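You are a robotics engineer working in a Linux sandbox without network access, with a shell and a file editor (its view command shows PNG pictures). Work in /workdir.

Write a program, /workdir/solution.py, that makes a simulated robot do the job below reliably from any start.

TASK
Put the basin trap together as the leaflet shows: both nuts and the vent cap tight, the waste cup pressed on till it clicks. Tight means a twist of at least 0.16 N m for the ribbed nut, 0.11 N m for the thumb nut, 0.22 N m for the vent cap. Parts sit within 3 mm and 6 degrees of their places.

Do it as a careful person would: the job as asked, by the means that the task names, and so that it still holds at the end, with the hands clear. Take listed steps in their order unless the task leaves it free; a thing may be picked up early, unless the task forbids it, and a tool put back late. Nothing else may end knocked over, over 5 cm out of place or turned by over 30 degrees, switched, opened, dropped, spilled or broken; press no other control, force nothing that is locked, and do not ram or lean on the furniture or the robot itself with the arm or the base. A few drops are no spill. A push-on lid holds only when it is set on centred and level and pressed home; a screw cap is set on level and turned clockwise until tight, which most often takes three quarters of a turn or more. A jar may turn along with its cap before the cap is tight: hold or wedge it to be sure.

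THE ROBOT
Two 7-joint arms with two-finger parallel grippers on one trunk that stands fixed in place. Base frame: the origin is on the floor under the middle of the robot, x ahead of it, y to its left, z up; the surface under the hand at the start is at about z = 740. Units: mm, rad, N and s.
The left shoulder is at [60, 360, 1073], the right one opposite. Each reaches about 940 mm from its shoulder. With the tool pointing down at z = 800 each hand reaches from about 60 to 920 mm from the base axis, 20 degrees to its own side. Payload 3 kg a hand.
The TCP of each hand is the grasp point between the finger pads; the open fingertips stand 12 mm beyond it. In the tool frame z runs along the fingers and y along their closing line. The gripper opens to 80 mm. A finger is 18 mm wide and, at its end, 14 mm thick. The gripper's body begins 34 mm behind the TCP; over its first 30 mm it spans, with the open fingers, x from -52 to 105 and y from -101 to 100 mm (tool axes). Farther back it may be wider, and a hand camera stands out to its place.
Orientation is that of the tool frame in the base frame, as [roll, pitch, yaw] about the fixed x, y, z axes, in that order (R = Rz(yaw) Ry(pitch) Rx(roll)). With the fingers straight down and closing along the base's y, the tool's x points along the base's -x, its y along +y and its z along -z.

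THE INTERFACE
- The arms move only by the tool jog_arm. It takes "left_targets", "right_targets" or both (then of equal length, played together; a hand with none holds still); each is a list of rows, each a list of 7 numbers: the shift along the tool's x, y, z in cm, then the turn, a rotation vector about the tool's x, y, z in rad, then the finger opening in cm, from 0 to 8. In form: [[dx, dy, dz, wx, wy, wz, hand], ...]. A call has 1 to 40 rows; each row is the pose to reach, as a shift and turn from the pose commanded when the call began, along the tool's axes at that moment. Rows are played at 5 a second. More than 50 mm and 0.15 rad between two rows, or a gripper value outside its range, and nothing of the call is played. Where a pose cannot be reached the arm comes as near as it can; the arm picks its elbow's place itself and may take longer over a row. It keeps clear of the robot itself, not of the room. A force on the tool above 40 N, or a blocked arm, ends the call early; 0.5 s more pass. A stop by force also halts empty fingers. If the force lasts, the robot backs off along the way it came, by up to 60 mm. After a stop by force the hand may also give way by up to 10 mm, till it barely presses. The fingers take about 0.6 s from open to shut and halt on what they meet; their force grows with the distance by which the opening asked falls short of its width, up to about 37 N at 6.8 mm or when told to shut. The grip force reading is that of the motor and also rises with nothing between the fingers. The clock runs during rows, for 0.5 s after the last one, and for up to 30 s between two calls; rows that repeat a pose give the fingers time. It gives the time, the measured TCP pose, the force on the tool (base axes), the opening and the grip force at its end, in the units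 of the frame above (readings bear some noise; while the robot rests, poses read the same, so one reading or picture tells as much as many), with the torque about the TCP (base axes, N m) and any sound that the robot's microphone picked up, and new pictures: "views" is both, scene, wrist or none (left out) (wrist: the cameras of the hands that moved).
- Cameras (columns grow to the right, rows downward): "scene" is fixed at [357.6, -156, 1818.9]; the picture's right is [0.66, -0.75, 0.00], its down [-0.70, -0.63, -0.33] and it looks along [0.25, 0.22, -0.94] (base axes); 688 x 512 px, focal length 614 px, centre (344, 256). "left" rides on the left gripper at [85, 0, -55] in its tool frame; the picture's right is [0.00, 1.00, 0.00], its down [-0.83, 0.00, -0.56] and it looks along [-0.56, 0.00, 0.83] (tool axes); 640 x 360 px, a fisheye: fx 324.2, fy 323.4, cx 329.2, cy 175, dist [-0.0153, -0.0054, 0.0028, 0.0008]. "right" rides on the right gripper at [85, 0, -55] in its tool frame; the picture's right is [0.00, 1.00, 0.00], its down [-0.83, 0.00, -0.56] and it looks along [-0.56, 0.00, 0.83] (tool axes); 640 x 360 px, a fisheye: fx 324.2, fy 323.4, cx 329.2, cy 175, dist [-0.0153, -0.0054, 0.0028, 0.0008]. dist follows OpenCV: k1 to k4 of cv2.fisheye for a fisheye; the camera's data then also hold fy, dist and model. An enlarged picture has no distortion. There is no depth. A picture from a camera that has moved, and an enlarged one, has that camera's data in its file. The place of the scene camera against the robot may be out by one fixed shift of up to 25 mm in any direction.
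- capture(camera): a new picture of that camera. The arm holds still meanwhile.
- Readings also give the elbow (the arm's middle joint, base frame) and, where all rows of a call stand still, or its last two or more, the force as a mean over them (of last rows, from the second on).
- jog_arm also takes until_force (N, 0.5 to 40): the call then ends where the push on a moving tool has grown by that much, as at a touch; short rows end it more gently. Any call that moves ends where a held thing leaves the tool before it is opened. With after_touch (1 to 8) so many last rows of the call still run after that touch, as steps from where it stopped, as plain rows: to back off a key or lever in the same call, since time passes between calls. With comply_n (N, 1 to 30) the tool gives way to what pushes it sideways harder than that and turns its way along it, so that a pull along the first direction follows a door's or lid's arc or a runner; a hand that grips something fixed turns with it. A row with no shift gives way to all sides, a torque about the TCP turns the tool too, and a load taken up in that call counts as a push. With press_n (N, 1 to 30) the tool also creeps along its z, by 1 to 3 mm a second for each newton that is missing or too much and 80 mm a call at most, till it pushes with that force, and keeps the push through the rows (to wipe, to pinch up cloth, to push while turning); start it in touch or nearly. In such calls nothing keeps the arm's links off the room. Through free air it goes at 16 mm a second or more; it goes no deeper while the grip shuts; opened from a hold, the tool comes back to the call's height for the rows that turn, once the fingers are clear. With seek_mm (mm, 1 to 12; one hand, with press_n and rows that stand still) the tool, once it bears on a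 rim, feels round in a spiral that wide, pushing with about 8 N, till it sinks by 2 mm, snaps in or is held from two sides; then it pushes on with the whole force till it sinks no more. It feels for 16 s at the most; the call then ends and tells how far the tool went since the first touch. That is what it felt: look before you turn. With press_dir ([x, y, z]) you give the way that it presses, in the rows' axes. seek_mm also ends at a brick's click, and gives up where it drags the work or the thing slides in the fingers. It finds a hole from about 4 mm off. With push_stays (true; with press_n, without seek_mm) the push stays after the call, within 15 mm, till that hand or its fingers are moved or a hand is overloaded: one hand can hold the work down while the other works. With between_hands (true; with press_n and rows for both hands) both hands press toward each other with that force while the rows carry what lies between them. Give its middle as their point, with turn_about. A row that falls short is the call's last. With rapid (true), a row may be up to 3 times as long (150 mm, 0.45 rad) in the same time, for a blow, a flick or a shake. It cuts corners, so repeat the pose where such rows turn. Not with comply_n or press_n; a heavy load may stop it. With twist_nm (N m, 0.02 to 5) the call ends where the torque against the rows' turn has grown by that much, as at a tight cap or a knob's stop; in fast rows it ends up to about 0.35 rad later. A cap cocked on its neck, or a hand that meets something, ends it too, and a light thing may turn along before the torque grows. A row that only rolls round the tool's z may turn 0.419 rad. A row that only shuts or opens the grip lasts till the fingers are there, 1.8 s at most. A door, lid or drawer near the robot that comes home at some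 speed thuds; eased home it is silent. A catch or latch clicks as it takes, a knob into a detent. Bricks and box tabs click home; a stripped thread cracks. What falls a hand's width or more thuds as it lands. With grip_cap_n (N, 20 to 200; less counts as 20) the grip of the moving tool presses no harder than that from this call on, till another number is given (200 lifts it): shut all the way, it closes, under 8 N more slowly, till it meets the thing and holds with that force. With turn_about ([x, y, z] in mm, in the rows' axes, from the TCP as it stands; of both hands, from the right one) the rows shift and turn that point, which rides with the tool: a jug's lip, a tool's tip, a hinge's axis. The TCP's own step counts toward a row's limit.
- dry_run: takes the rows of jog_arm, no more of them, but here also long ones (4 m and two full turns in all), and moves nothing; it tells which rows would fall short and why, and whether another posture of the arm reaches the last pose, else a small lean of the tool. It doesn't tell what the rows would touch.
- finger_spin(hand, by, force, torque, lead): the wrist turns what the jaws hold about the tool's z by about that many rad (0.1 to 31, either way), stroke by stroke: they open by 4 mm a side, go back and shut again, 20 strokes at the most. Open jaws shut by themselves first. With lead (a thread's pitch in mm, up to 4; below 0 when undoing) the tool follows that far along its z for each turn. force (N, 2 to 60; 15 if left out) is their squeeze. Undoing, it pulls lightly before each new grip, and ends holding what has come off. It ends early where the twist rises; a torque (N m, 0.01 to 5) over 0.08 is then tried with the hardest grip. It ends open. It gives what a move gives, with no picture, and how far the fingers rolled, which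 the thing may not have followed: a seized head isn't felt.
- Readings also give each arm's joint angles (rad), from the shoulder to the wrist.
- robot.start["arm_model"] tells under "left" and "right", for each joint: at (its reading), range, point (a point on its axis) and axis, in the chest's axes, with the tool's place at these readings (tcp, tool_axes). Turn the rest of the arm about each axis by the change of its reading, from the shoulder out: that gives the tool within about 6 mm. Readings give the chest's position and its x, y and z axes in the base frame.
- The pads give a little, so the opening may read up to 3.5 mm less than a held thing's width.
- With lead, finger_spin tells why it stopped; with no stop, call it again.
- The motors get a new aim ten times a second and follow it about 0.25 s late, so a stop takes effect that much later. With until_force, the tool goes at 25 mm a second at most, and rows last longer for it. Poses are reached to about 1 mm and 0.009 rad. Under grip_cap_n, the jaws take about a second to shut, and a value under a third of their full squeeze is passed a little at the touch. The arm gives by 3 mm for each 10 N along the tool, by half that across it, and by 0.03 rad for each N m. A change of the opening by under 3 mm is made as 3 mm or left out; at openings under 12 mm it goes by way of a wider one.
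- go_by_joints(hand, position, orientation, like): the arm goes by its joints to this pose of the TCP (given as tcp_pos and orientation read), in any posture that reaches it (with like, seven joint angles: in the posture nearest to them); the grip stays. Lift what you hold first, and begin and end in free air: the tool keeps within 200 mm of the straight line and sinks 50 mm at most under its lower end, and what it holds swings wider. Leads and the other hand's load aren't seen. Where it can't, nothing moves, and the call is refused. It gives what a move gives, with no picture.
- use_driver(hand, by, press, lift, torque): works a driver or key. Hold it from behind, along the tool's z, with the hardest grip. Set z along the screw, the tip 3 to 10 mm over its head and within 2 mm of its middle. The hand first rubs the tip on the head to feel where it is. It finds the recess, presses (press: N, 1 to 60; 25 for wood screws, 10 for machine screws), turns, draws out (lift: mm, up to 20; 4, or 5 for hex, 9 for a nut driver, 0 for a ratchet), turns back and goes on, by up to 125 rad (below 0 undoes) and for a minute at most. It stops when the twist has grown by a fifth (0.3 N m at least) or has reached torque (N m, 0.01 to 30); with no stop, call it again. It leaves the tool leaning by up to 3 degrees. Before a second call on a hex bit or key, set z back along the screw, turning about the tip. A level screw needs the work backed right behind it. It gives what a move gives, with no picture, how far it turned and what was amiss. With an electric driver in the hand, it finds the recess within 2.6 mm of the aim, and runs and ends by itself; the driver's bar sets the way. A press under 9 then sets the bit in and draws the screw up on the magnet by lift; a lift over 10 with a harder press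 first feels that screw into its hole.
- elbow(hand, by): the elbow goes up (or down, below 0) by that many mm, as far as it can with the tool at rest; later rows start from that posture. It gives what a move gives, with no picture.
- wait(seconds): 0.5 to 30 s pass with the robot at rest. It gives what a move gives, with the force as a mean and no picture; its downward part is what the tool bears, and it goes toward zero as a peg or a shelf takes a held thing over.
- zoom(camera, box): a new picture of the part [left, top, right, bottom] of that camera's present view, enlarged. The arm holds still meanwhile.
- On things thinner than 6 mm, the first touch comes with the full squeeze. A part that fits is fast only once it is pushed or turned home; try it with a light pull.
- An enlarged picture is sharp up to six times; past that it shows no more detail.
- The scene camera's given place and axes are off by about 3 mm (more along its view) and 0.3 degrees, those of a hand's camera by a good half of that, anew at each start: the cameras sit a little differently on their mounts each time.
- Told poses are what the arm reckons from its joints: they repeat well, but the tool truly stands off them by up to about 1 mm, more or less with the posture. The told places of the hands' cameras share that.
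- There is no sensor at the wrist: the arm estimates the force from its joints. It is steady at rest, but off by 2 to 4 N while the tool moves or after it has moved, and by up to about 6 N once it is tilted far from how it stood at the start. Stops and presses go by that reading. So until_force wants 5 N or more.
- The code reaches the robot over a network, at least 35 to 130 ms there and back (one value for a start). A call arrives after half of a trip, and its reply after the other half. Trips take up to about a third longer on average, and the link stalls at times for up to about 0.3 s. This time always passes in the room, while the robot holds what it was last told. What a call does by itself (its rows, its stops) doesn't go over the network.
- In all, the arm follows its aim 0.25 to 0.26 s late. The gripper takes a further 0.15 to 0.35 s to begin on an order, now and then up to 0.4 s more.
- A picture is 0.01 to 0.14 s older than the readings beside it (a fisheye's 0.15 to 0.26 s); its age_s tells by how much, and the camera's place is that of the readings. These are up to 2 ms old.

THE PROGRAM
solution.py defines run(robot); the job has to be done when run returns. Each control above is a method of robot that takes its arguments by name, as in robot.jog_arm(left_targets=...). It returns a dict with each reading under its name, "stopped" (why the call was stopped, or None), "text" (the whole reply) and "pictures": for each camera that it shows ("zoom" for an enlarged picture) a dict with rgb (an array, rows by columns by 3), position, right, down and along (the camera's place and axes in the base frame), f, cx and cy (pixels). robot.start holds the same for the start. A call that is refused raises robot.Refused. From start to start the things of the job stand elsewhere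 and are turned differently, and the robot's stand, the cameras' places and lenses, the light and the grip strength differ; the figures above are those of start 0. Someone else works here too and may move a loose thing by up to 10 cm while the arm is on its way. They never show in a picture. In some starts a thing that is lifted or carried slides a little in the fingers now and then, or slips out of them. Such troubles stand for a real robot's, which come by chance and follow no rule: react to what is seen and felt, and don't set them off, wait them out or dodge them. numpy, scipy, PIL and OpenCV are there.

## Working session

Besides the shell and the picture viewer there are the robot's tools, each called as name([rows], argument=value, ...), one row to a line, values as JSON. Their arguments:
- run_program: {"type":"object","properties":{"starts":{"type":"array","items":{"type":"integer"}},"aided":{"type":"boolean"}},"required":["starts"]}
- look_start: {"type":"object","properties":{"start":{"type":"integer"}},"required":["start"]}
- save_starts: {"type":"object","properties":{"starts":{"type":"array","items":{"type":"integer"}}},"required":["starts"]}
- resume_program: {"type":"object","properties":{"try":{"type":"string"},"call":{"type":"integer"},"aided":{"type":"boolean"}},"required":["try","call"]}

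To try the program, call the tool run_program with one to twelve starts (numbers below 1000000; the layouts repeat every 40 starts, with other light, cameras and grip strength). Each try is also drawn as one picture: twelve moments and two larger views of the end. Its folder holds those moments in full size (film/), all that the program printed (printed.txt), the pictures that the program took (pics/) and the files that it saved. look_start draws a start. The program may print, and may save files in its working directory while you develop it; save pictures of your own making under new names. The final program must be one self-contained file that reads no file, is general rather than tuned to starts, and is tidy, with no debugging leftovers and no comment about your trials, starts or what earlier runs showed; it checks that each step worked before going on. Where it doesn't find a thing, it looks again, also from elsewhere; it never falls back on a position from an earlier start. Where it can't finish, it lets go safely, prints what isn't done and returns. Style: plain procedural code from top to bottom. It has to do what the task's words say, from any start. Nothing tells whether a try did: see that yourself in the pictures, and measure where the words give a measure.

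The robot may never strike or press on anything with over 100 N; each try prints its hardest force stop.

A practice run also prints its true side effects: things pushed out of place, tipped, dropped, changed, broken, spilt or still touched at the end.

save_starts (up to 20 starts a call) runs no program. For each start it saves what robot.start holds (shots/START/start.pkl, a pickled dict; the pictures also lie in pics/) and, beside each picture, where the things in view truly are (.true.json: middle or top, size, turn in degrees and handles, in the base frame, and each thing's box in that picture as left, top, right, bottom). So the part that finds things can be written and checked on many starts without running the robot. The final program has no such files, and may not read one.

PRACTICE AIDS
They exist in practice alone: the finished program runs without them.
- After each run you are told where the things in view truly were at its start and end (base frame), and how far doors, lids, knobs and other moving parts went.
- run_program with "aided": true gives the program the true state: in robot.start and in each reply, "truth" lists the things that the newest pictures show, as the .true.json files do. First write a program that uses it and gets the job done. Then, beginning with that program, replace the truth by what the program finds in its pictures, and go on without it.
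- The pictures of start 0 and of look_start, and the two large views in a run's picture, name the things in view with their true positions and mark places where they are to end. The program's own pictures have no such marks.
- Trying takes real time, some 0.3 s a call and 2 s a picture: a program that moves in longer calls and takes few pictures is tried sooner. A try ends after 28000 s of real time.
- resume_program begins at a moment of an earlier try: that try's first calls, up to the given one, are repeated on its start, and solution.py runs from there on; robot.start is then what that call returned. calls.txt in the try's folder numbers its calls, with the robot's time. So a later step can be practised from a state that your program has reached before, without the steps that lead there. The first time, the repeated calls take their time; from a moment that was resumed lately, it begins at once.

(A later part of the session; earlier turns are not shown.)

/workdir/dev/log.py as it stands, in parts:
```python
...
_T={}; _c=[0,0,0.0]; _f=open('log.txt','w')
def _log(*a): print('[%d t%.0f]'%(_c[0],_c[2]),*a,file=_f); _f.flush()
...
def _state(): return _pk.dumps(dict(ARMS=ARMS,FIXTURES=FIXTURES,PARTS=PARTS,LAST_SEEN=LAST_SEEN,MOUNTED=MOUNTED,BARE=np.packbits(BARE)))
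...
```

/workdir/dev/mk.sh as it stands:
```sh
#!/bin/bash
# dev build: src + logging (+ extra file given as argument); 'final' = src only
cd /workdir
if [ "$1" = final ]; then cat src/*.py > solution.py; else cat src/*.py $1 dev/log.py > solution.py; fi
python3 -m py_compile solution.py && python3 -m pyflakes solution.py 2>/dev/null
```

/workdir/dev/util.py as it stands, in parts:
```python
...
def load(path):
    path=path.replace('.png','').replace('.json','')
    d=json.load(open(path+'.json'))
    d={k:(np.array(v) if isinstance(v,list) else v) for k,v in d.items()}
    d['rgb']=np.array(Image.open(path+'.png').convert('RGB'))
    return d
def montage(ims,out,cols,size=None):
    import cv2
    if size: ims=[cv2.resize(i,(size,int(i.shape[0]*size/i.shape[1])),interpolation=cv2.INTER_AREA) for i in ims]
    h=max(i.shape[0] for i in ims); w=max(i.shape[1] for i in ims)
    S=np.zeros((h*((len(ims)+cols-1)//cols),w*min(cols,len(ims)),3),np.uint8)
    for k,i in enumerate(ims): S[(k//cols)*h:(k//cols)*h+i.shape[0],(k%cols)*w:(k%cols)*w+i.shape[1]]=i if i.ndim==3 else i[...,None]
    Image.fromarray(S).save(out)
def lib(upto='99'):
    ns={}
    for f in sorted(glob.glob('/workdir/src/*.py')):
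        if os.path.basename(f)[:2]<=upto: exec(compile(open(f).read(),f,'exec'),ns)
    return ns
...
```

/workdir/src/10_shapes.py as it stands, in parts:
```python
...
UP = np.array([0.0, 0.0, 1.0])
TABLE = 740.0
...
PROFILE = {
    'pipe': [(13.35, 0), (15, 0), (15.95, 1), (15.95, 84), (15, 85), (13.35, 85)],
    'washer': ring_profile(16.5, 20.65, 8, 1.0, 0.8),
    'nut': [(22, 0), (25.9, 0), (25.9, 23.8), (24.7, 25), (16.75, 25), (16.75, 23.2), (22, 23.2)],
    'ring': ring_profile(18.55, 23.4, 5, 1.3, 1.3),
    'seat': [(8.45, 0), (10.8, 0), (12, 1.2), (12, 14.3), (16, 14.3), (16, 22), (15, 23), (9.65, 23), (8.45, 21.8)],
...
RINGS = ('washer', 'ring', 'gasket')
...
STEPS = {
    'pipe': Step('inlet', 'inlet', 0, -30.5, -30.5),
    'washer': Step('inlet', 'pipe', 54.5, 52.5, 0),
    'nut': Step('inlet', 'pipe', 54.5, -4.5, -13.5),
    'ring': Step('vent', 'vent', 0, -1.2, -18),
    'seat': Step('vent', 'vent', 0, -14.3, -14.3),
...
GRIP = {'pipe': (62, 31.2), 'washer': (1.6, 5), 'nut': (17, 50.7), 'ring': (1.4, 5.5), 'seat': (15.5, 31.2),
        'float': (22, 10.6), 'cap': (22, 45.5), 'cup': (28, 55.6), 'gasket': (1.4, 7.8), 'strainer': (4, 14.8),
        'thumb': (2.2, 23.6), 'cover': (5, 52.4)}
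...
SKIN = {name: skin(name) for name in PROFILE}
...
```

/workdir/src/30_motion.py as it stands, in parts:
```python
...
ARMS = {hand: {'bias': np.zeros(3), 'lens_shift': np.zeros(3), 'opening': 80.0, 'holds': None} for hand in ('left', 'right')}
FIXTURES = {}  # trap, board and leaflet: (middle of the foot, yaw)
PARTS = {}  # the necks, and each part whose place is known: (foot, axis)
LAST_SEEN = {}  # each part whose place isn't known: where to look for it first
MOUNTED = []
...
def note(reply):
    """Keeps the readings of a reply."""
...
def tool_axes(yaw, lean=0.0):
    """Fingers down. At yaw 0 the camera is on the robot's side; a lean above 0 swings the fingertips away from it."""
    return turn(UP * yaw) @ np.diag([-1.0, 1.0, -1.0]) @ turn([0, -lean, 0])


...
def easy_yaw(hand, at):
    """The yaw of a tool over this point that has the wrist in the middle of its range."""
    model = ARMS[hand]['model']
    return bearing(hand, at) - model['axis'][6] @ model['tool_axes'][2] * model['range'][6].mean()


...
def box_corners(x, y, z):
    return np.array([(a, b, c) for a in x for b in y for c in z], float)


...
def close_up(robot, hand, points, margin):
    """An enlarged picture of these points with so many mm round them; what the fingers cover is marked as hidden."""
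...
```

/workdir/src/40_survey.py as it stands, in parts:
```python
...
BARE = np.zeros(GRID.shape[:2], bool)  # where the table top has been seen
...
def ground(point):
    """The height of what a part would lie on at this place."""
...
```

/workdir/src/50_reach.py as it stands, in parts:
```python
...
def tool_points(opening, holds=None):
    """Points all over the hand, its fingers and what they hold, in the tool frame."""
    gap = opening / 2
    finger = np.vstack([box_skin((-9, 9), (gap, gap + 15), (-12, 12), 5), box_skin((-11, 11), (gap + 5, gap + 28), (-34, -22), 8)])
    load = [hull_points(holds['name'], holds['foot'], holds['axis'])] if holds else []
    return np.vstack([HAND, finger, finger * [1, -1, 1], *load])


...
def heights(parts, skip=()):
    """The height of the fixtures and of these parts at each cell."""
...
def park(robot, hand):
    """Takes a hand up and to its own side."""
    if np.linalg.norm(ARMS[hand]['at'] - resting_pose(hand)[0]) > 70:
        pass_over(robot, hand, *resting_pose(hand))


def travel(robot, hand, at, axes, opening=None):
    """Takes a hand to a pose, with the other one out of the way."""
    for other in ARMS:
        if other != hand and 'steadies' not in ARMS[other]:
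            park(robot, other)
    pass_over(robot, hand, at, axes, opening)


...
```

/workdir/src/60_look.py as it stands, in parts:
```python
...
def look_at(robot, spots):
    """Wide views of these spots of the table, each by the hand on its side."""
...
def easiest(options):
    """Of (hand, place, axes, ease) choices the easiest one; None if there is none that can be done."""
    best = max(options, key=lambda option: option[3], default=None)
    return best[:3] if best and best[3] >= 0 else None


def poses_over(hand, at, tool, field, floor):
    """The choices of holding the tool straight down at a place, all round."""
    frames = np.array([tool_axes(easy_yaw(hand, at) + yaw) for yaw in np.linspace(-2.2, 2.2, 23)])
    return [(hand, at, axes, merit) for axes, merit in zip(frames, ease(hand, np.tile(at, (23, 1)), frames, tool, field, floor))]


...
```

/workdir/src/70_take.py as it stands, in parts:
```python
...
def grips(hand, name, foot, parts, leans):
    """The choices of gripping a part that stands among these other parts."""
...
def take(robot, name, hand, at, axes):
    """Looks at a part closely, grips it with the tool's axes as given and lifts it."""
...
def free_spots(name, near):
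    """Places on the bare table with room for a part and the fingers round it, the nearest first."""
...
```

View /workdir/pics/m.png

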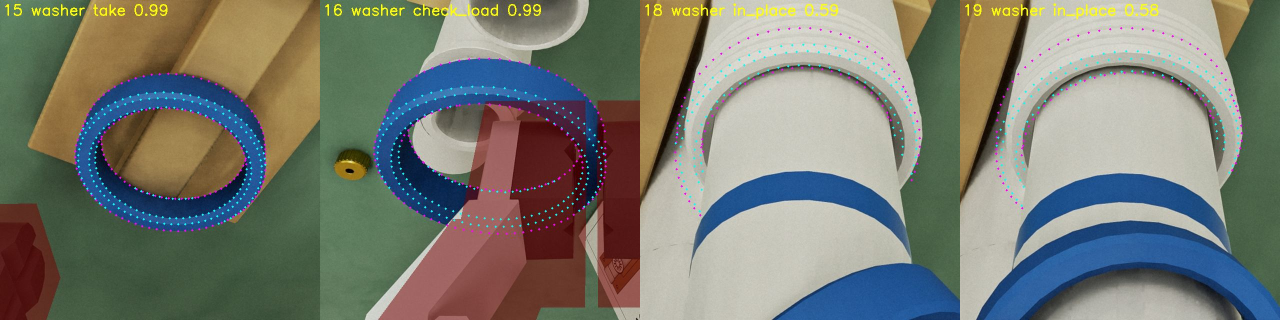

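```bash
cd /workdir
cat > dev/rs.sh <<'EOF'
#!/bin/bash
# dev/rs.sh TRY CALL < extra : dev build with that try's state inlined; extra defines run() and calls restore(robot)
cd /workdir
python3 - "$1" "$2" > /tmp/extra.py <<'PY'
import sys,base64,zlib
b=base64.b64encode(zlib.compress(open('/workdir/runs/%s/state_%s.pkl'%(sys.argv[1],sys.argv[2]),'rb').read())).decode()
print('''
def restore(robot):
    import pickle,base64,zlib
    s=pickle.loads(zlib.decompress(base64.b64decode("%s")))
    for h in ARMS: ARMS[h].update(s['ARMS'][h])
    FIXTURES.update(s['FIXTURES']); PARTS.update(s['PARTS']); LAST_SEEN.update(s['LAST_SEEN']); MOUNTED.extend(s['MOUNTED'])
    BARE[:]=np.unpackbits(s['BARE'])[:BARE.size].reshape(BARE.shape)>0
    note(robot.start); _c[0]=%s
'''%(b,sys.argv[2]))
PY
cat >> /tmp/extra.py
dev/mk.sh /tmp/extra.py
EOF
chmod +x dev/rs.sh; ls runs/024_start17/state* runs/024_start11/state*; grep -n "" runs/014_start11/calls.txt | sed -n '205,232p' | cut -c1-150
cat > dev/x_drop.py <<'EOF'
def run(robot):
    restore(robot)
    rng=np.random.default_rng(int(abs(FIXTURES['trap'][0][1])))
    out=[]
    def dump(): _pk.dump(out,open('drops.pkl','wb'))
    def look(name):
        x,y=LAST_SEEN[name][:2]; v0=_v[0]; c0=_c[0]
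        views=look_at(robot,[(x-70,y-70),(x-70,y+70),(x+110,y)] )
        if name not in _T or _T[name][0]<=c0: _log('LOST',name); return None
        t=_T[name][1]; c=np.array(t['centre'],float); _log('LANDED',name,t,'from',LAST_SEEN[name])
        rec=dict(name=name,truth=t,views=list(range(v0+1,_v[0]+1)),zooms=[],fix=dict(FIXTURES),parts=dict(PARTS),all={n:v[1] for n,v in _T.items()})
        pose=easiest([p for h in ARMS for p in poses_over(h,np.r_[c[:2],TABLE+95],tool_points(80),heights(PARTS),TABLE)])
        if pose:
            hand,at,axes=pose
            opts=[p for p in poses_over(hand,at,tool_points(80),heights(PARTS),TABLE) if np.linalg.norm(p[2]-axes)>1.6]
            for p in (pose,easiest(opts)):
                if not p: continue
                travel(robot,*p,80)
                pic=close_up(robot,hand,c+box_corners((-1,1),(-1,1),(-1,1))*(max(t['size'])*.42),14)
                cv2.imwrite('zoom_%d_%d.jpg'%(len(out),len(rec['zooms'])),pic['rgb'][...,::-1])
                pic['rgb']=cv2.imencode('.png',pic['rgb'])[1]; pic['hidden']=cv2.imencode('.png',pic['hidden'])[1]; pic['hand']=hand
                rec['zooms'].append(pic)
        out.append(rec); dump()
        return t
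    for name in ['pipe','cup','cap','nut','cover','seat','float','thumb','strainer','washer']:
        for h in (90,170,220):
            try:
                if name not in PARTS: break
                g=easiest([o for hand in ARMS for o in grips(hand,name,PARTS[name][0],PARTS,[0])])
                if not g: break
                take(robot,name,*g); hand=g[0]; arm=ARMS[hand]
                near=arm['at']*[1,1,0]; spots=[s for s in free_spots(name,near) if np.linalg.norm((s-FIXTURES['trap'][0])[:2])>170 and 380<s[0]<680 and abs(s[1])<480 and np.linalg.norm((s-arm['shoulder'])[:2])<680]
                spot=min(spots,key=lambda s:np.linalg.norm((s-near)[:2]))
                a=rng.uniform(0,6.28); d=np.array([np.cos(a),np.sin(a),0.3])
                axes=tool_axes(easy_yaw(hand,spot),rng.uniform(-.15,.15))
                travel(robot,hand,spot+UP*(h+GRIP[name][0])-d*60,axes)
                rows=[[*map(float,(d*k*15)@arm['axes']/10),0,0,0,0.0 if k<2 else min(8,(arm['width']+20)/10)] for k in range(1,8)]
                arm['holds']=None; note(robot.jog_arm(**{hand+'_targets':rows})); arm['opening']=80.0
                note(robot.wait(seconds=2)); LAST_SEEN[name]=spot
                t=look(name)
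                if not t: break
                c=np.array(t['centre'],float)
                if t['tilt']>5 or name in RINGS:
                    PARTS[name]=np.r_[c[:2],TABLE],UP
                    break
                PARTS[name]=np.r_[c[:2],ground(c)],UP
            except Trouble as e: _log('TROUBLE',e); break
    for hand in ARMS: park(robot,hand)
    open('state_%d.pkl'%_c[0],'wb').write(_state())
EOF
dev/rs.sh 024_start17 $(ls runs/024_start17/state* | sed 's/.*_//;s/.pkl//' | sort -n | head -1) < dev/x_drop.py
```

```text
runs/024_start11/state_112.pkl
runs/024_start11/state_142.pkl
runs/024_start11/state_178.pkl
runs/024_start11/state_215.pkl
runs/024_start11/state_252.pkl
runs/024_start11/state_91.pkl
runs/024_start17/state_116.pkl
runs/024_start17/state_142.pkl
runs/024_start17/state_163.pkl
runs/024_start17/state_186.pkl
runs/024_start17/state_209.pkl
runs/024_start17/state_233.pkl
runs/024_start17/state_259.pkl
runs/024_start17/state_290.pkl
runs/024_start17/state_311.pkl
runs/024_start17/state_330.pkl
runs/024_start17/state_356.pkl
runs/024_start17/state_73.pkl
runs/024_start17/state_96.pkl
205:205 535.1 s finger_spin
206:206 535.2 s zoom
207:207 536.3 s jog_arm
208:208 539.9 s jog_arm
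209:209 541.6 s jog_arm
210:210 542.4 s jog_arm
211:211 545.4 s jog_arm
212:212 545.4 s zoom
213:213 547.2 s jog_arm
214:214 549.5 s jog_arm
215:215 551.5 s jog_arm
216:216 553.6 s jog_arm
217:217 553.6 s zoom
218:218 556.0 s jog_arm
219:219 559.1 s jog_arm
220:220 560.9 s jog_arm
221:221 560.9 s zoom
222:222 563.0 s jog_arm
223:223 567.2 s jog_arm
224:224 567.2 s zoom
225:225 570.5 s jog_arm
226:226 570.5 s zoom
227:227 572.9 s jog_arm
228:228 574.4 s jog_arm
229:229 574.4 s zoom
230:230 575.0 s zoom
231:231 576.0 s wait
232:232 576.1 s capture
```

```bash
cd /workdir; cat > dev/rs.sh <<'EOF'
#!/bin/bash
# dev/rs.sh TRY CALL [TRY CALL ...] < extra : dev build with those states inlined; extra defines run() and calls restore(robot)
cd /workdir
python3 - "$@" > /tmp/extra.py <<'PY'
import sys,base64,zlib
a=sys.argv[1:]
b=[(int(c),base64.b64encode(zlib.compress(open('/workdir/runs/%s/state_%s.pkl'%(t,c),'rb').read())).decode()) for t,c in zip(a[::2],a[1::2])]
print('''
def restore(robot):
    import pickle,base64,zlib
    all_=[(c,pickle.loads(zlib.decompress(base64.b64decode(b)))) for c,b in %r]
    c,s=min(all_,key=lambda cs:sum(np.linalg.norm(cs[1]['ARMS'][h]['at']-robot.start[h+'_tcp_pos']) for h in ARMS if h+'_tcp_pos' in robot.start))
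    for h in ARMS: ARMS[h].update(s['ARMS'][h])
    FIXTURES.update(s['FIXTURES']); PARTS.update(s['PARTS']); LAST_SEEN.update(s['LAST_SEEN']); MOUNTED.extend(s['MOUNTED'])
    BARE[:]=np.unpackbits(s['BARE'])[:BARE.size].reshape(BARE.shape)>0
    note(robot.start); _c[0]=c
'''%b)
PY
cat >> /tmp/extra.py
dev/mk.sh /tmp/extra.py
EOF
dev/rs.sh 024_start17 73 024_start11 91 < dev/x_drop.py
```

```text
(no output)
```

resume_program(try="024_start17", call=73, aided=true)

```text
start 17: the program ran to its end; ended at 775 s after 396 calls; force stops 0; side effects: trap pipe on the floor; picture: runs/025_start17/film.png
truly, at the start (base frame, mm): inlet pipe middle [410.0, 467.0, 782.0], turned 15.0 degrees; blue washer middle [750.0, 165.0, 761.0], turned -88.0 degrees; red ring middle [742.0, 404.0, 759.0], turned -88.0 degrees; valve seat middle [662.0, -302.0, 752.0], turned -114.0 degrees; valve float middle [415.0, 73.0, 756.0], turned -162.0 degrees; black gasket middle [747.0, 242.0, 760.0], turned -88.0 degrees; strainer middle [744.0, 327.0, 762.0], turned -88.0 degrees; drain cover middle [495.0, -287.0, 751.0], turned -97.0 degrees; ribbed nut middle [453.0, 258.0, 753.0], turned 11.0 degrees; vent cap middle [419.0, -397.0, 761.0], turned 156.0 degrees; waste cup middle [596.0, 223.0, 774.0], turned 79.0 degrees; thumb nut middle [625.0, -226.0, 746.0], turned 91.0 degrees; ribbed board middle [746.0, 282.0, 748.0], turned -88.0 degrees
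truly, at the end (base frame, mm):
```

resume_program(try="024_start11", call=91, aided=true)

```text
start 11: the program ran to its end; ended at 655 s after 310 calls; force stops 0; side effects: none; picture: runs/026_start11/film.png
truly, at the start (base frame, mm): inlet pipe middle [477.0, 97.0, 782.0], turned 162.0 degrees; blue washer middle [642.0, 287.0, 761.0], turned -81.0 degrees; red ring middle [606.0, 524.0, 759.0], turned -81.0 degrees; valve seat middle [586.0, -154.0, 752.0], turned -58.0 degrees; valve float middle [475.0, -352.0, 756.0], turned -26.0 degrees; black gasket middle [630.0, 364.0, 760.0], turned -81.0 degrees; strainer middle [617.0, 448.0, 762.0], turned -81.0 degrees; drain cover middle [420.0, -106.0, 751.0], turned -7.0 degrees; ribbed nut middle [817.0, 461.0, 753.0], turned 84.0 degrees; vent cap middle [538.0, -76.0, 761.0], turned -173.0 degrees; waste cup middle [469.0, 467.0, 774.0], turned -5.0 degrees; thumb nut middle [526.0, -230.0, 746.0], turned 77.0 degrees; ribbed board middle [624.0, 404.0, 748.0], turned -81.0 degrees; leaflet middle [837.0, -59.0, 873.0], turned -92.0 degrees
truly, at the end (base frame, mm):
```

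```bash
cd /workdir; ls -ld --time-style=full-iso runs/02[56]*/solution.py runs/02[56]*/log.txt runs/02[56]*/view_001.jpg; grep -hE "LANDED|LOST|TROUBLE|END|left the tool|Error" runs/02[56]*/log.txt | sed "s/'name': '[a-z ]*', //; s/'size.*'yaw'/yaw/; s/'box.*}//" | cut -c1-200
```

```text
-rw-r--r-- 1 agent agent 10431 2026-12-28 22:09:00.932312392 +0000 runs/025_start17/log.txt
-rw-r--r-- 1 agent agent 85029 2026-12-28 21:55:13.362317348 +0000 runs/025_start17/solution.py
-rw-r--r-- 1 agent agent 52870 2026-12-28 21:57:14.833519031 +0000 runs/025_start17/view_001.jpg
-rw-r--r-- 1 agent agent  8184 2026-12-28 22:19:41.178747061 +0000 runs/026_start11/log.txt
-rw-r--r-- 1 agent agent 85029 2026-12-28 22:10:01.355433260 +0000 runs/026_start11/solution.py
-rw-r--r-- 1 agent agent 69406 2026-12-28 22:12:25.568262339 +0000 runs/026_start11/view_001.jpg
[98 t173] LANDED pipe {'centre': [-484.0, 1165.0, 16.0], yaw: 135.0, 'tilt': 90, 'foot_top_z': [-1.0, 33.0]} from [420. 380. 740.]
[101 t178] TROUBLE the waste cup is not where it was
[126 t220] LANDED cap {'centre': [489.0, -382.0, 761.0], yaw: 155.0, 'tilt': 0, 'foot_top_z': [740.0, 781.0]} from [ 510. -400.  740.]
[154 t261] LANDED cap {'centre': [362.0, -506.0, 760.0], yaw: 123.0, 'tilt': 180, 'foot_top_z': [740.0, 781.0]} from [ 510. -400.  740.]
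[185 t311] LANDED nut {'centre': [447.0, 361.0, 753.0], yaw: 22.0, 'tilt': 0, 'foot_top_z': [740.0, 765.0]} from [480. 350. 740.]
[213 t352] LANDED nut {'centre': [410.0, 398.0, 753.0], yaw: 32.0, 'tilt': 0, 'foot_top_z': [740.0, 765.0]} from [450. 380. 740.]
[241 t394] LANDED nut {'centre': [475.0, 357.0, 752.0], yaw: 82.0, 'tilt': 180, 'foot_top_z': [740.0, 765.0]} from [420. 380. 740.]
[272 t444] LANDED cover {'centre': [405.0, -252.0, 751.0], yaw: -44.0, 'tilt': 0, 'foot_top_z': [740.0, 761.0]} from [ 420. -220.  740.]
[305 t499] LANDED cover {'centre': [397.0, -129.0, 751.0], yaw: -1.0, 'tilt': 0, 'foot_top_z': [740.0, 761.0]} from [ 420. -190.  740.]
[338 t555] LANDED cover {'centre': [393.0, -53.0, 738.0], yaw: 15.0, 'tilt': 83, 'foot_top_z': [699.0, 776.0]} from [ 420. -130.  740.]
[372 t613] LOST seat
[396 t651] LOST float
[420 t694] LOST thumb
[444 t734] LOST strainer
[467 t770] LOST washer
[469 t774] END mounted 0 real 737 s cpu 13 s
[114 t203] LANDED pipe {'centre': [507.0, 47.0, 756.0], yaw: -168.0, 'tilt': 90, 'foot_top_z': [736.0, 777.0]} from [450. 170. 740.]
[140 t243] LANDED cup {'centre': [496.0, 311.0, 767.0], yaw: 79.0, 'tilt': 77, 'foot_top_z': [723.0, 812.0]} from [480. 350. 740.]
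[175 t307] LANDED cap {'centre': [430.0, 97.0, 763.0], yaw: -8.0, 'tilt': 90, 'foot_top_z': [731.0, 796.0]} from [420.  20. 740.]
[205 t359] LANDED nut {'centre': [412.0, 353.0, 753.0], yaw: 79.0, 'tilt': 0, 'foot_top_z': [740.0, 765.0]} from [420. 380. 740.]
[233 t398] LANDED nut {'centre': [411.0, 430.0, 753.0], yaw: 77.0, 'tilt': 0, 'foot_top_z': [740.0, 765.0]} from [420. 380. 740.]
[261 t439] LOST nut
[283 t474] LOST cover
[308 t512] LOST seat
[330 t544] LOST float
[352 t576] LOST thumb
[376 t614] LOST strainer
[399 t650] LOST washer
[401 t655] END mounted 0 real 459 s cpu 10 s
```

```bash
cd /workdir; sed -n '/LANDED cover.*83/,$p' runs/025_start17/log.txt | cut -c1-180 | head -24; cd runs/025_start17; ls view*jpg | wc -l; python3 -c "
import sys,glob; sys.path.insert(0,'/workdir/dev')
from util import *
fs=sorted(glob.glob('view*.jpg'))
montage([np.array(Image.open(f)) for f in fs[:3]+fs[24:33]],'/workdir/pics/m.png',3,480)"
```

```text
[338 t555] LANDED cover {'name': 'drain cover', 'centre': [393.0, -53.0, 738.0], 'size': [54.0, 54.0, 21.0], 'yaw': 15.0, 'tilt': 83, 'foot_top_z': [699.0, 776.0]} from [ 420. -130
[353 t585]   FIT 11 take seat [ 661.69 -303.83  739.05] d(tool) [ 2.2 -0.2  1. ] tilt [ 0.1 -0.1] 0.97  true [662.0, -302.0, 752.0] tilt 0
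[354 t587] take<run  r [ 661.5 -301.3  783.4] w 46.0 F [ 1.7 -0.8  1.3]  
[355 t588] take<run  r [ 662.4 -302.2  767.3] w 46.0 F [ 1.1 -1.2  1.7] {'until_force': 8} 
[356 t590] take<run  r [ 660.9 -301.9  768.4] w 30.8 F [ 1.6 -1.2  0.5]  
[357 t592] take<run  r [ 661.5 -302.6  791.9] w 30.8 F [ 2.4 -0.9  0.1]  
[361 t597] run<run  r [ 644.6 -362.9  860. ] w 50.9 F [0.3 0.3 1.2]  
[362 t600] run<run wait r [ 644.3 -363.1  859.9] w 50.9 F [0.4 0.1 1.4]  
[372 t613] LOST seat
[377 t624]   FIT 12 take float [415.16  71.34 740.62] d(tool) [-1.7 -0.  -0.6] tilt [-0.4  0.1] 1.00 
[378 t626] take<run  l [415.1  70.8 792.5] w 25.5 F [ 0.  -1.5  0.9]  
[379 t627] take<run  l [415.5  71.6 774.5] w 25.5 F [-0.1 -1.9  1.6] {'until_force': 8} 
[380 t629] take<run  l [415.4  71.5 774.6] w 11.0 F [-0.4 -1.9  1.7]  
[381 t630] take<run  l [415.   71.7 799.1] w 11.0 F [ 0.1 -1.2 -0.5]  
[385 t636] run<run  l [456.3 112.7 865.3] w 31.2 F [-2.5  0.4  1.2]  
[386 t639] run<run wait r [ 350.  -428.3 1123.3] w 79.8 F [1.3 0.2 0.4]  
[396 t651] LOST float
[401 t664]   FIT 13 take thumb [ 624.89 -227.49  738.33] d(tool) [-0.   1.9  1.6] tilt [ 0.1 -0.5] 0.99 
[402 t666] take<run  r [ 624.5 -225.4  772.3] w 39.1 F [0.1 0.1 0.5]  
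[403 t668] take<run  r [ 624.8 -226.   755.2] w 39.1 F [0.2 0.6 2.7] {'until_force': 8} 
[404 t670] take<run  r [ 624.6 -226.   754.1] w 23.9 F [0.9 1.  2.7]  
[405 t671] take<run  r [ 624.7 -226.6  779.3] w 23.9 F [-0.1  1.8 -0.7]  
[409 t679] run<run  r [ 570.2 -371.8  845.5] w 44.1 F [ 2.1  2.  -0.2]  
[410 t681] run<run wait r [ 569.7 -372.1  845.8] w 44.1 F [1.9 1.5 0.2]  
42
```

View /workdir/pics/m.png

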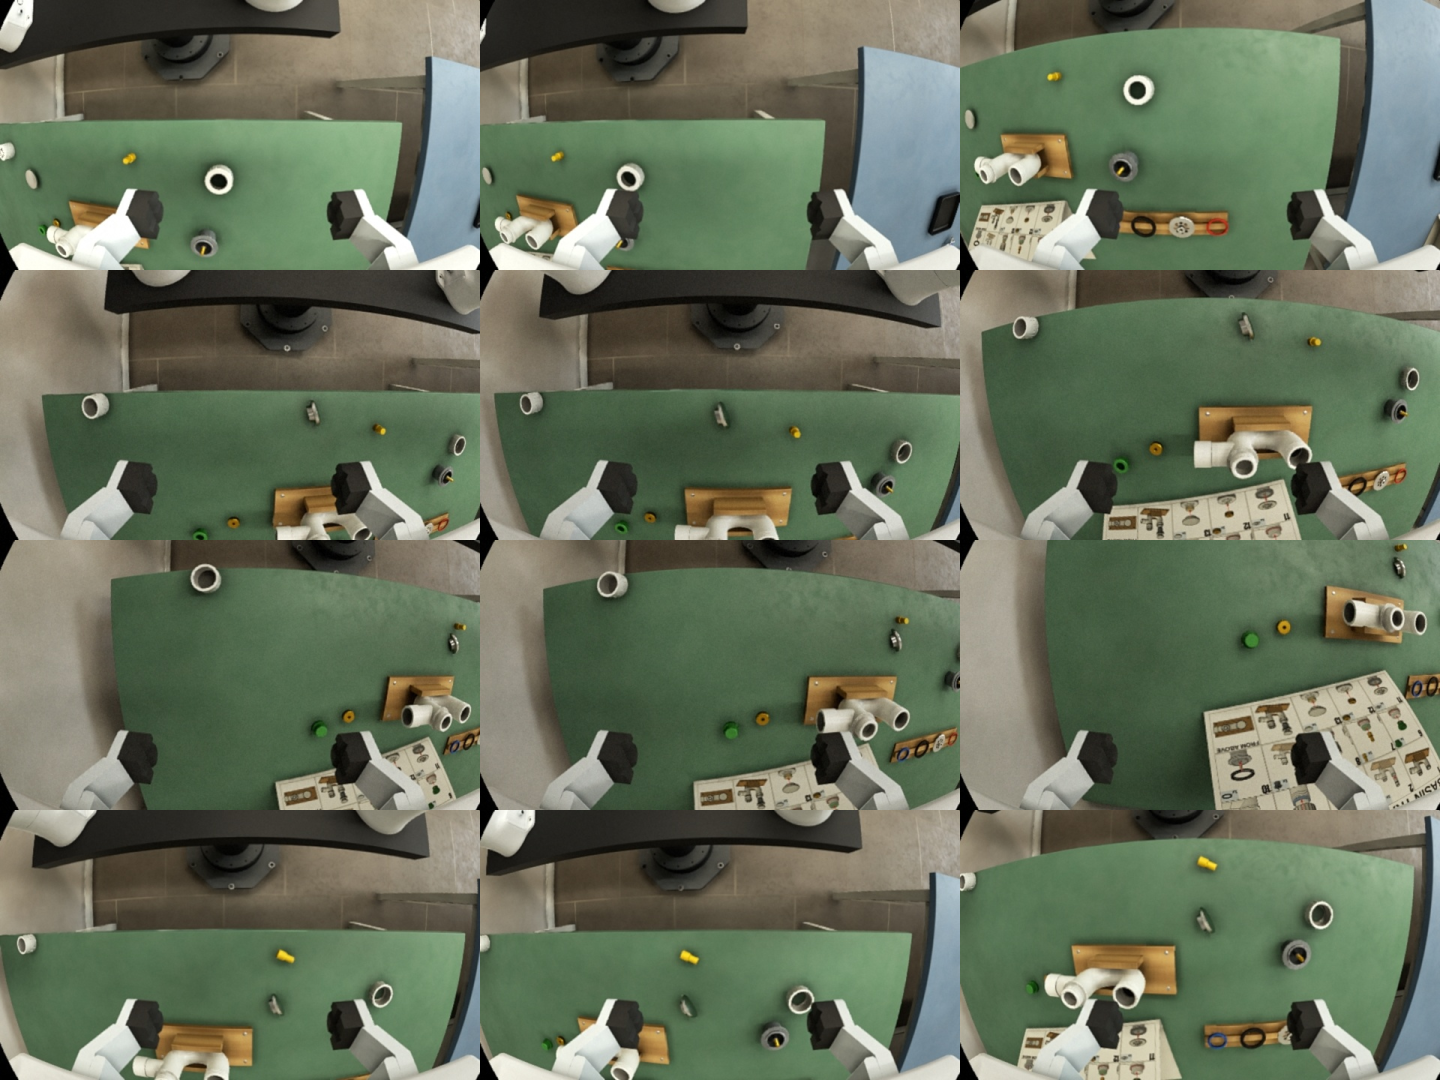

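```bash
cd /workdir
sed -n '/LANDED pipe/,/TROUBLE/p' runs/025_start17/log.txt | cut -c1-160 | tail -3; python3 -c "
import sys,glob,pickle; sys.path.insert(0,'/workdir/dev')
from util import *
import cv2
ims=[]
for r in ('025_start17','026_start11'):
    d=pickle.load(open('runs/%s/drops.pkl'%r,'rb'))
    for i,rec in enumerate(d):
        if rec['truth']['tilt']>5 or (r[2]=='5' and i in (1,3,6)):
            for k in range(len(rec['zooms'])):
                im=np.array(Image.open('runs/%s/zoom_%d_%d.jpg'%(r,i,k))); cv2.putText(im,'%s %s'%(rec['name'],rec['truth']['tilt']),(5,40),0,1.3,(255,255,0),2); ims.append(im)
import glob
ims.append(np.array(Image.open(sorted(glob.glob('runs/025_start17/fit*cup.jpg'))[0])))
montage(ims,'/workdir/pics/m.png',5,300)"
```

```text
[98 t173] LANDED pipe {'name': 'inlet pipe', 'centre': [-484.0, 1165.0, 16.0], 'size': [32.0, 32.0, 85.0], 'yaw': 135.0, 'tilt': 90, 'foot_top_z': [-1.0, 33.0]}
[101 t178]   FIT 2 take cup [586.48 223.24 734.59] d(tool) [ 5.6 -8.9  5.4] tilt [-0.  0.] 0.00  true [549.0, 307.0, 774.0] tilt 0
[101 t178] TROUBLE the waste cup is not where it was
```

View /workdir/pics/m.png

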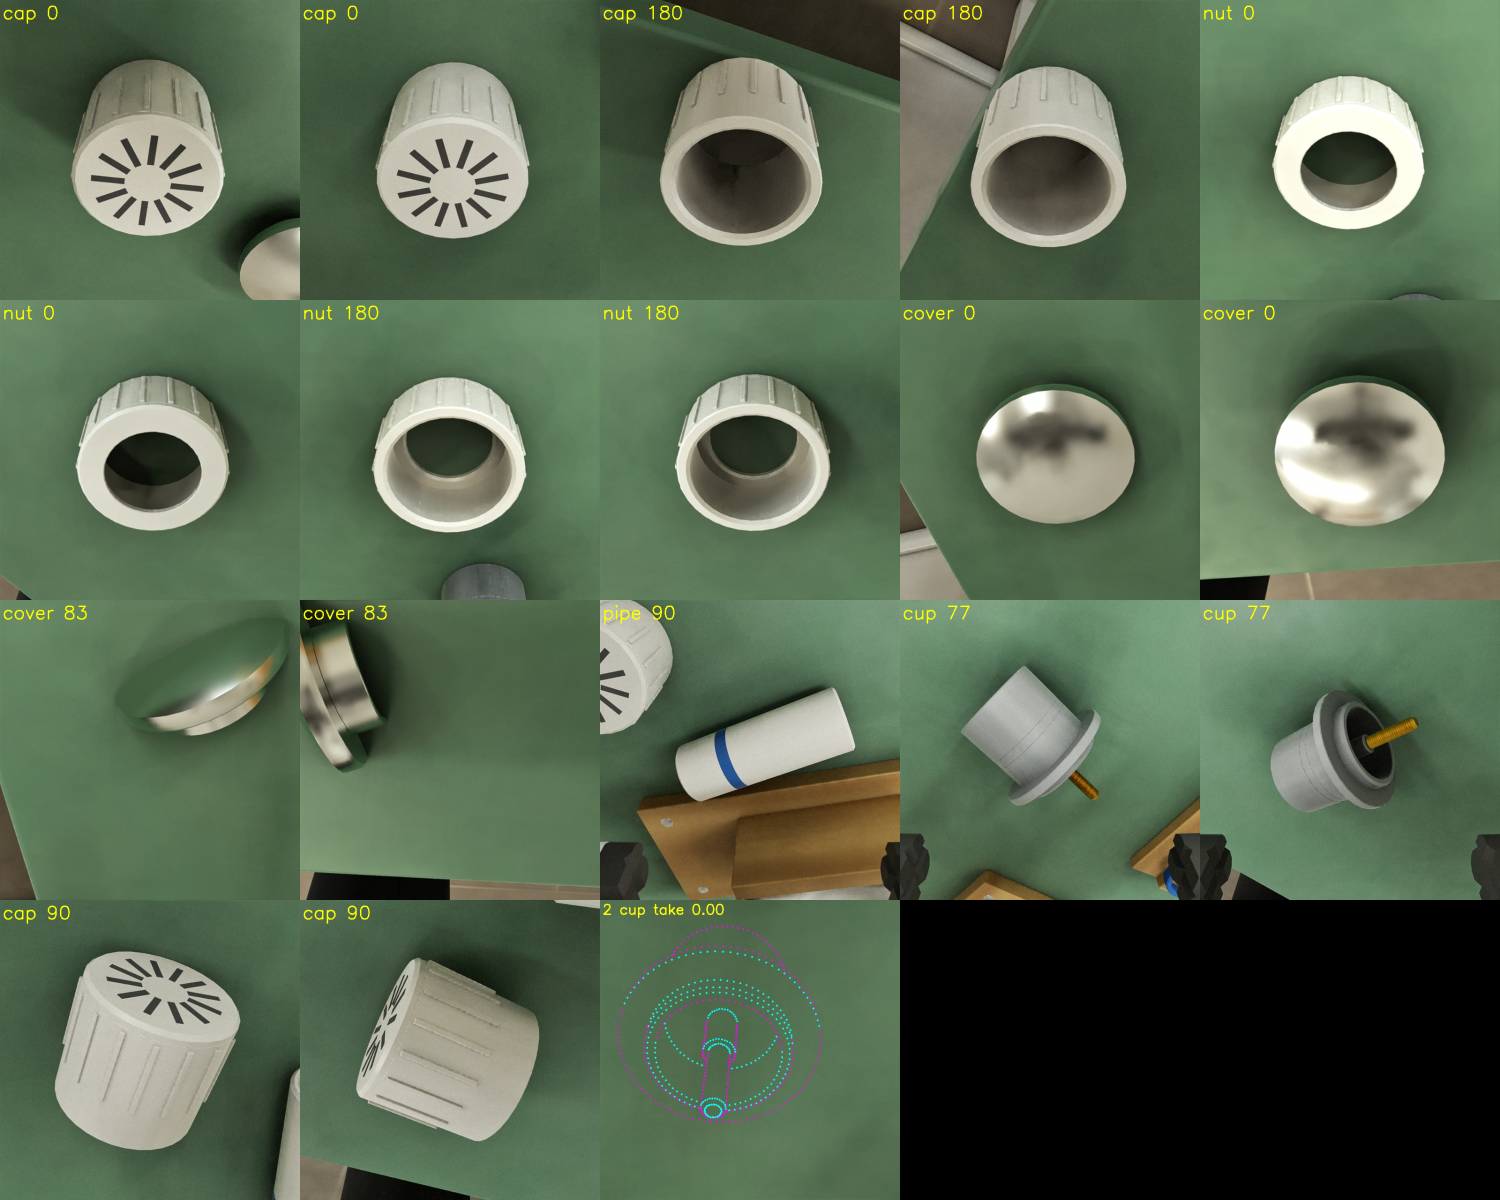

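```bash
cd /workdir; cat dev/t_grip.py dev/t_hold.py; python3 - <<'EOF'
import sys; sys.path.insert(0,'dev')
from util import *
L=lib('10'); globals().update(L)
for name in STEPS:
    r,z=np.array(PROFILE[name]).T
    S=SKIN[name][:,0]; mid=np.average(S[:,2],weights=np.hypot(S[:,0],S[:,1])+1e-6)
    t=np.radians(np.arange(181)); h=(np.outer(np.sin(t),r)+np.outer(np.cos(t),mid-z)).max(1)
    out=[]
    for k0 in range(181):
        k=k0
        while True:
            j=min((j for j in (k,k-1,k+1) if 0<=j<=180),key=h.__getitem__)
            if j==k: break
            k=j
        out.append(k)
    print(name,'%.1f'%mid,{k:(out.index(k),180-out[::-1].index(k)) for k in sorted(set(out))})
EOF
python3 -c "
import pickle,numpy as np
s=pickle.load(open('/workdir/runs/024_start17/state_73.pkl','rb'))
for h in s['ARMS']: print(s['ARMS'][h]['model']['range'].T, s['ARMS'][h]['model']['point'].round())"
```

```text
import sys,time,pickle; sys.path.insert(0,'dev')
from util import *; import cv2
L=lib('70'); globals().update(L)
np.set_printoptions(suppress=True,linewidth=220,precision=2)
class R: start=pickle.load(open('shots/11/start.pkl','rb'))
read_start(R)
FX=pickle.load(open('data/fixtures.pkl','rb'))
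def fake_take(robot,name,hand,at,axes): print('[bring %s %s lean %.2f'%(name,hand,-np.arcsin(axes[2,0])),end=' ')
def fake_put(robot,hand,spot,axes): print('->',spot[:2],']',end=' '); PARTS[cur]=spot,UP
L['take']=fake_take; L['put_down']=fake_put
for i in [int(a) for a in sys.argv[1:]]:
    d=sdata(i); T={NAMES[k]:t for k,t in d['truth'].items()}; t0=time.time()
    views=[as_view(p,p['at'],p['axes'],80) for p in d['pics']]; FIXTURES.update(FX[i]); PARTS.clear()
    BARE[:] = from_above(views, ['table'], TABLE) > 0.6
    for n in STEPS: PARTS[n]=np.r_[T[n]['centre'][:2],T[n]['foot_top_z'][0]],UP
    PARTS['inlet'], PARTS['vent'] = ((rim, UP) for rim in placed('trap', [(0, 45, 125), (0, -45, 145)]))
    print(i,FIXTURES['trap'][0][:2],end=': ')
    for cur in STEPS:
        W=at_turn_of(cur); g=straight_grip(cur,PARTS[cur][0],W)
        if not g:
            if not bring(None,cur,W): print('[%s NO WAY now]'%cur,end=' ')
        else:
            h,at,ax=g; j,sp=elbow_up(h,at[None],ax[None]); rm=room(arm_points(h,j,tool_points(open_for(cur)+4)),heights(W,[cur]),PARTS[cur][0][2])
            print('%s:%s%s'%(cur[:4],h[0],'' if rm[0]>=9 and sp[0]>15 else '(room %d spare %d)'%(rm[0],sp[0])),end=' ')
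    print('%.0fs'%(time.time()-t0))
import sys,time,pickle; sys.path.insert(0,'dev')
from util import *; import cv2
L=lib('80'); globals().update(L)
np.set_printoptions(suppress=True,linewidth=220,precision=2)
class R: start=pickle.load(open('shots/11/start.pkl','rb'))
read_start(R)
for h in ARMS:
    at,ax=resting_pose(h); ARMS[h]['joints']=elbow_up(h,at[None],ax[None])[0][0]
print(ARMS['left']['joints'])
for T in ((490,-80),(540,-230),(590,120),(590,-80),(640,120),(690,70),(740,-30),(740,20),(690,120),(740,70),(740,120),(787,71)):
    FIXTURES['trap']=np.r_[T,740.],0; FIXTURES['leaflet']=np.r_[T,740.]+[220,0,0],0; FIXTURES['board']=np.r_[T,740.]+[20,290,0],0
    PARTS['inlet'], PARTS['vent'] = ((rim, UP) for rim in placed('trap', [(0, 45, 125), (0, -45, 145)]))
    for n in list(STEPS)[:-1]: PARTS[n]=home_of(n),UP
    for hand,holder in (('right','left'),('left','right')):
        t=time.time(); ok=easiest(over_neck(hand,'thumb',PARTS)); H=side_holds(holder,hand) if ok else None
        print(T,'holder',holder,'spinner cannot' if not ok else [(round(np.degrees(np.arctan2(a[1,2],a[0,2]))),round(m,2)) for p,a,j,m in H],H[0][2] if H else '',chain(holder,H[0][2][None])[0][0,3] if H else '','%.1fs'%(time.time()-t))
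pipe 42.5 {0: (0, 19), 90: (20, 160), 180: (161, 180)}
washer 4.0 {0: (0, 81), 90: (82, 98), 180: (99, 180)}
nut 13.9 {0: (0, 61), 90: (62, 110), 180: (111, 180)}
ring 2.5 {0: (0, 87), 90: (88, 92), 180: (93, 180)}
seat 13.0 {0: (0, 39), 73: (40, 119), 180: (120, 180)}
float 14.5 {0: (0, 26), 90: (27, 93), 96: (94, 164), 180: (165, 180)}
cap 22.8 {0: (0, 45), 90: (46, 126), 180: (127, 180)}
cup 26.5 {0: (0, 37), 78: (38, 114), 133: (115, 177), 180: (178, 180)}
gasket 3.0 {0: (0, 84), 90: (85, 95), 180: (96, 180)}
strainer 2.2 {0: (0, 85), 180: (86, 180)}
thumb 6.2 {0: (0, 67), 90: (68, 112), 180: (113, 180)}
cover 12.0 {0: (0, 87), 90: (88, 98), 177: (99, 180)}
[[-2.86234 -1.72788 -2.86234  0.10472 -2.86234 -0.57596 -3.64774]
 [ 2.86234  1.72788  2.86234  3.03687  2.86234  3.12414  2.07694]] [[  60.  360. 1073.]
 [  60.  360. 1073.]
 [ -20.  371. 1379.]
 [  58.  353. 1400.]
 [ 436.  270. 1332.]
 [ 436.  270. 1332.]
 [ 522.  251. 1225.]]
[[-2.86234 -1.72788 -2.86234  0.10472 -2.86234 -0.57596 -3.64774]
 [ 2.86234  1.72788  2.86234  3.03687  2.86234  3.12414  2.07694]] [[  60. -360. 1073.]
 [  60. -360. 1073.]
 [ -23. -378. 1378.]
 [  51. -347. 1399.]
 [ 413. -206. 1343.]
 [ 413. -206. 1343.]
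 [ 496. -175. 1236.]]
```

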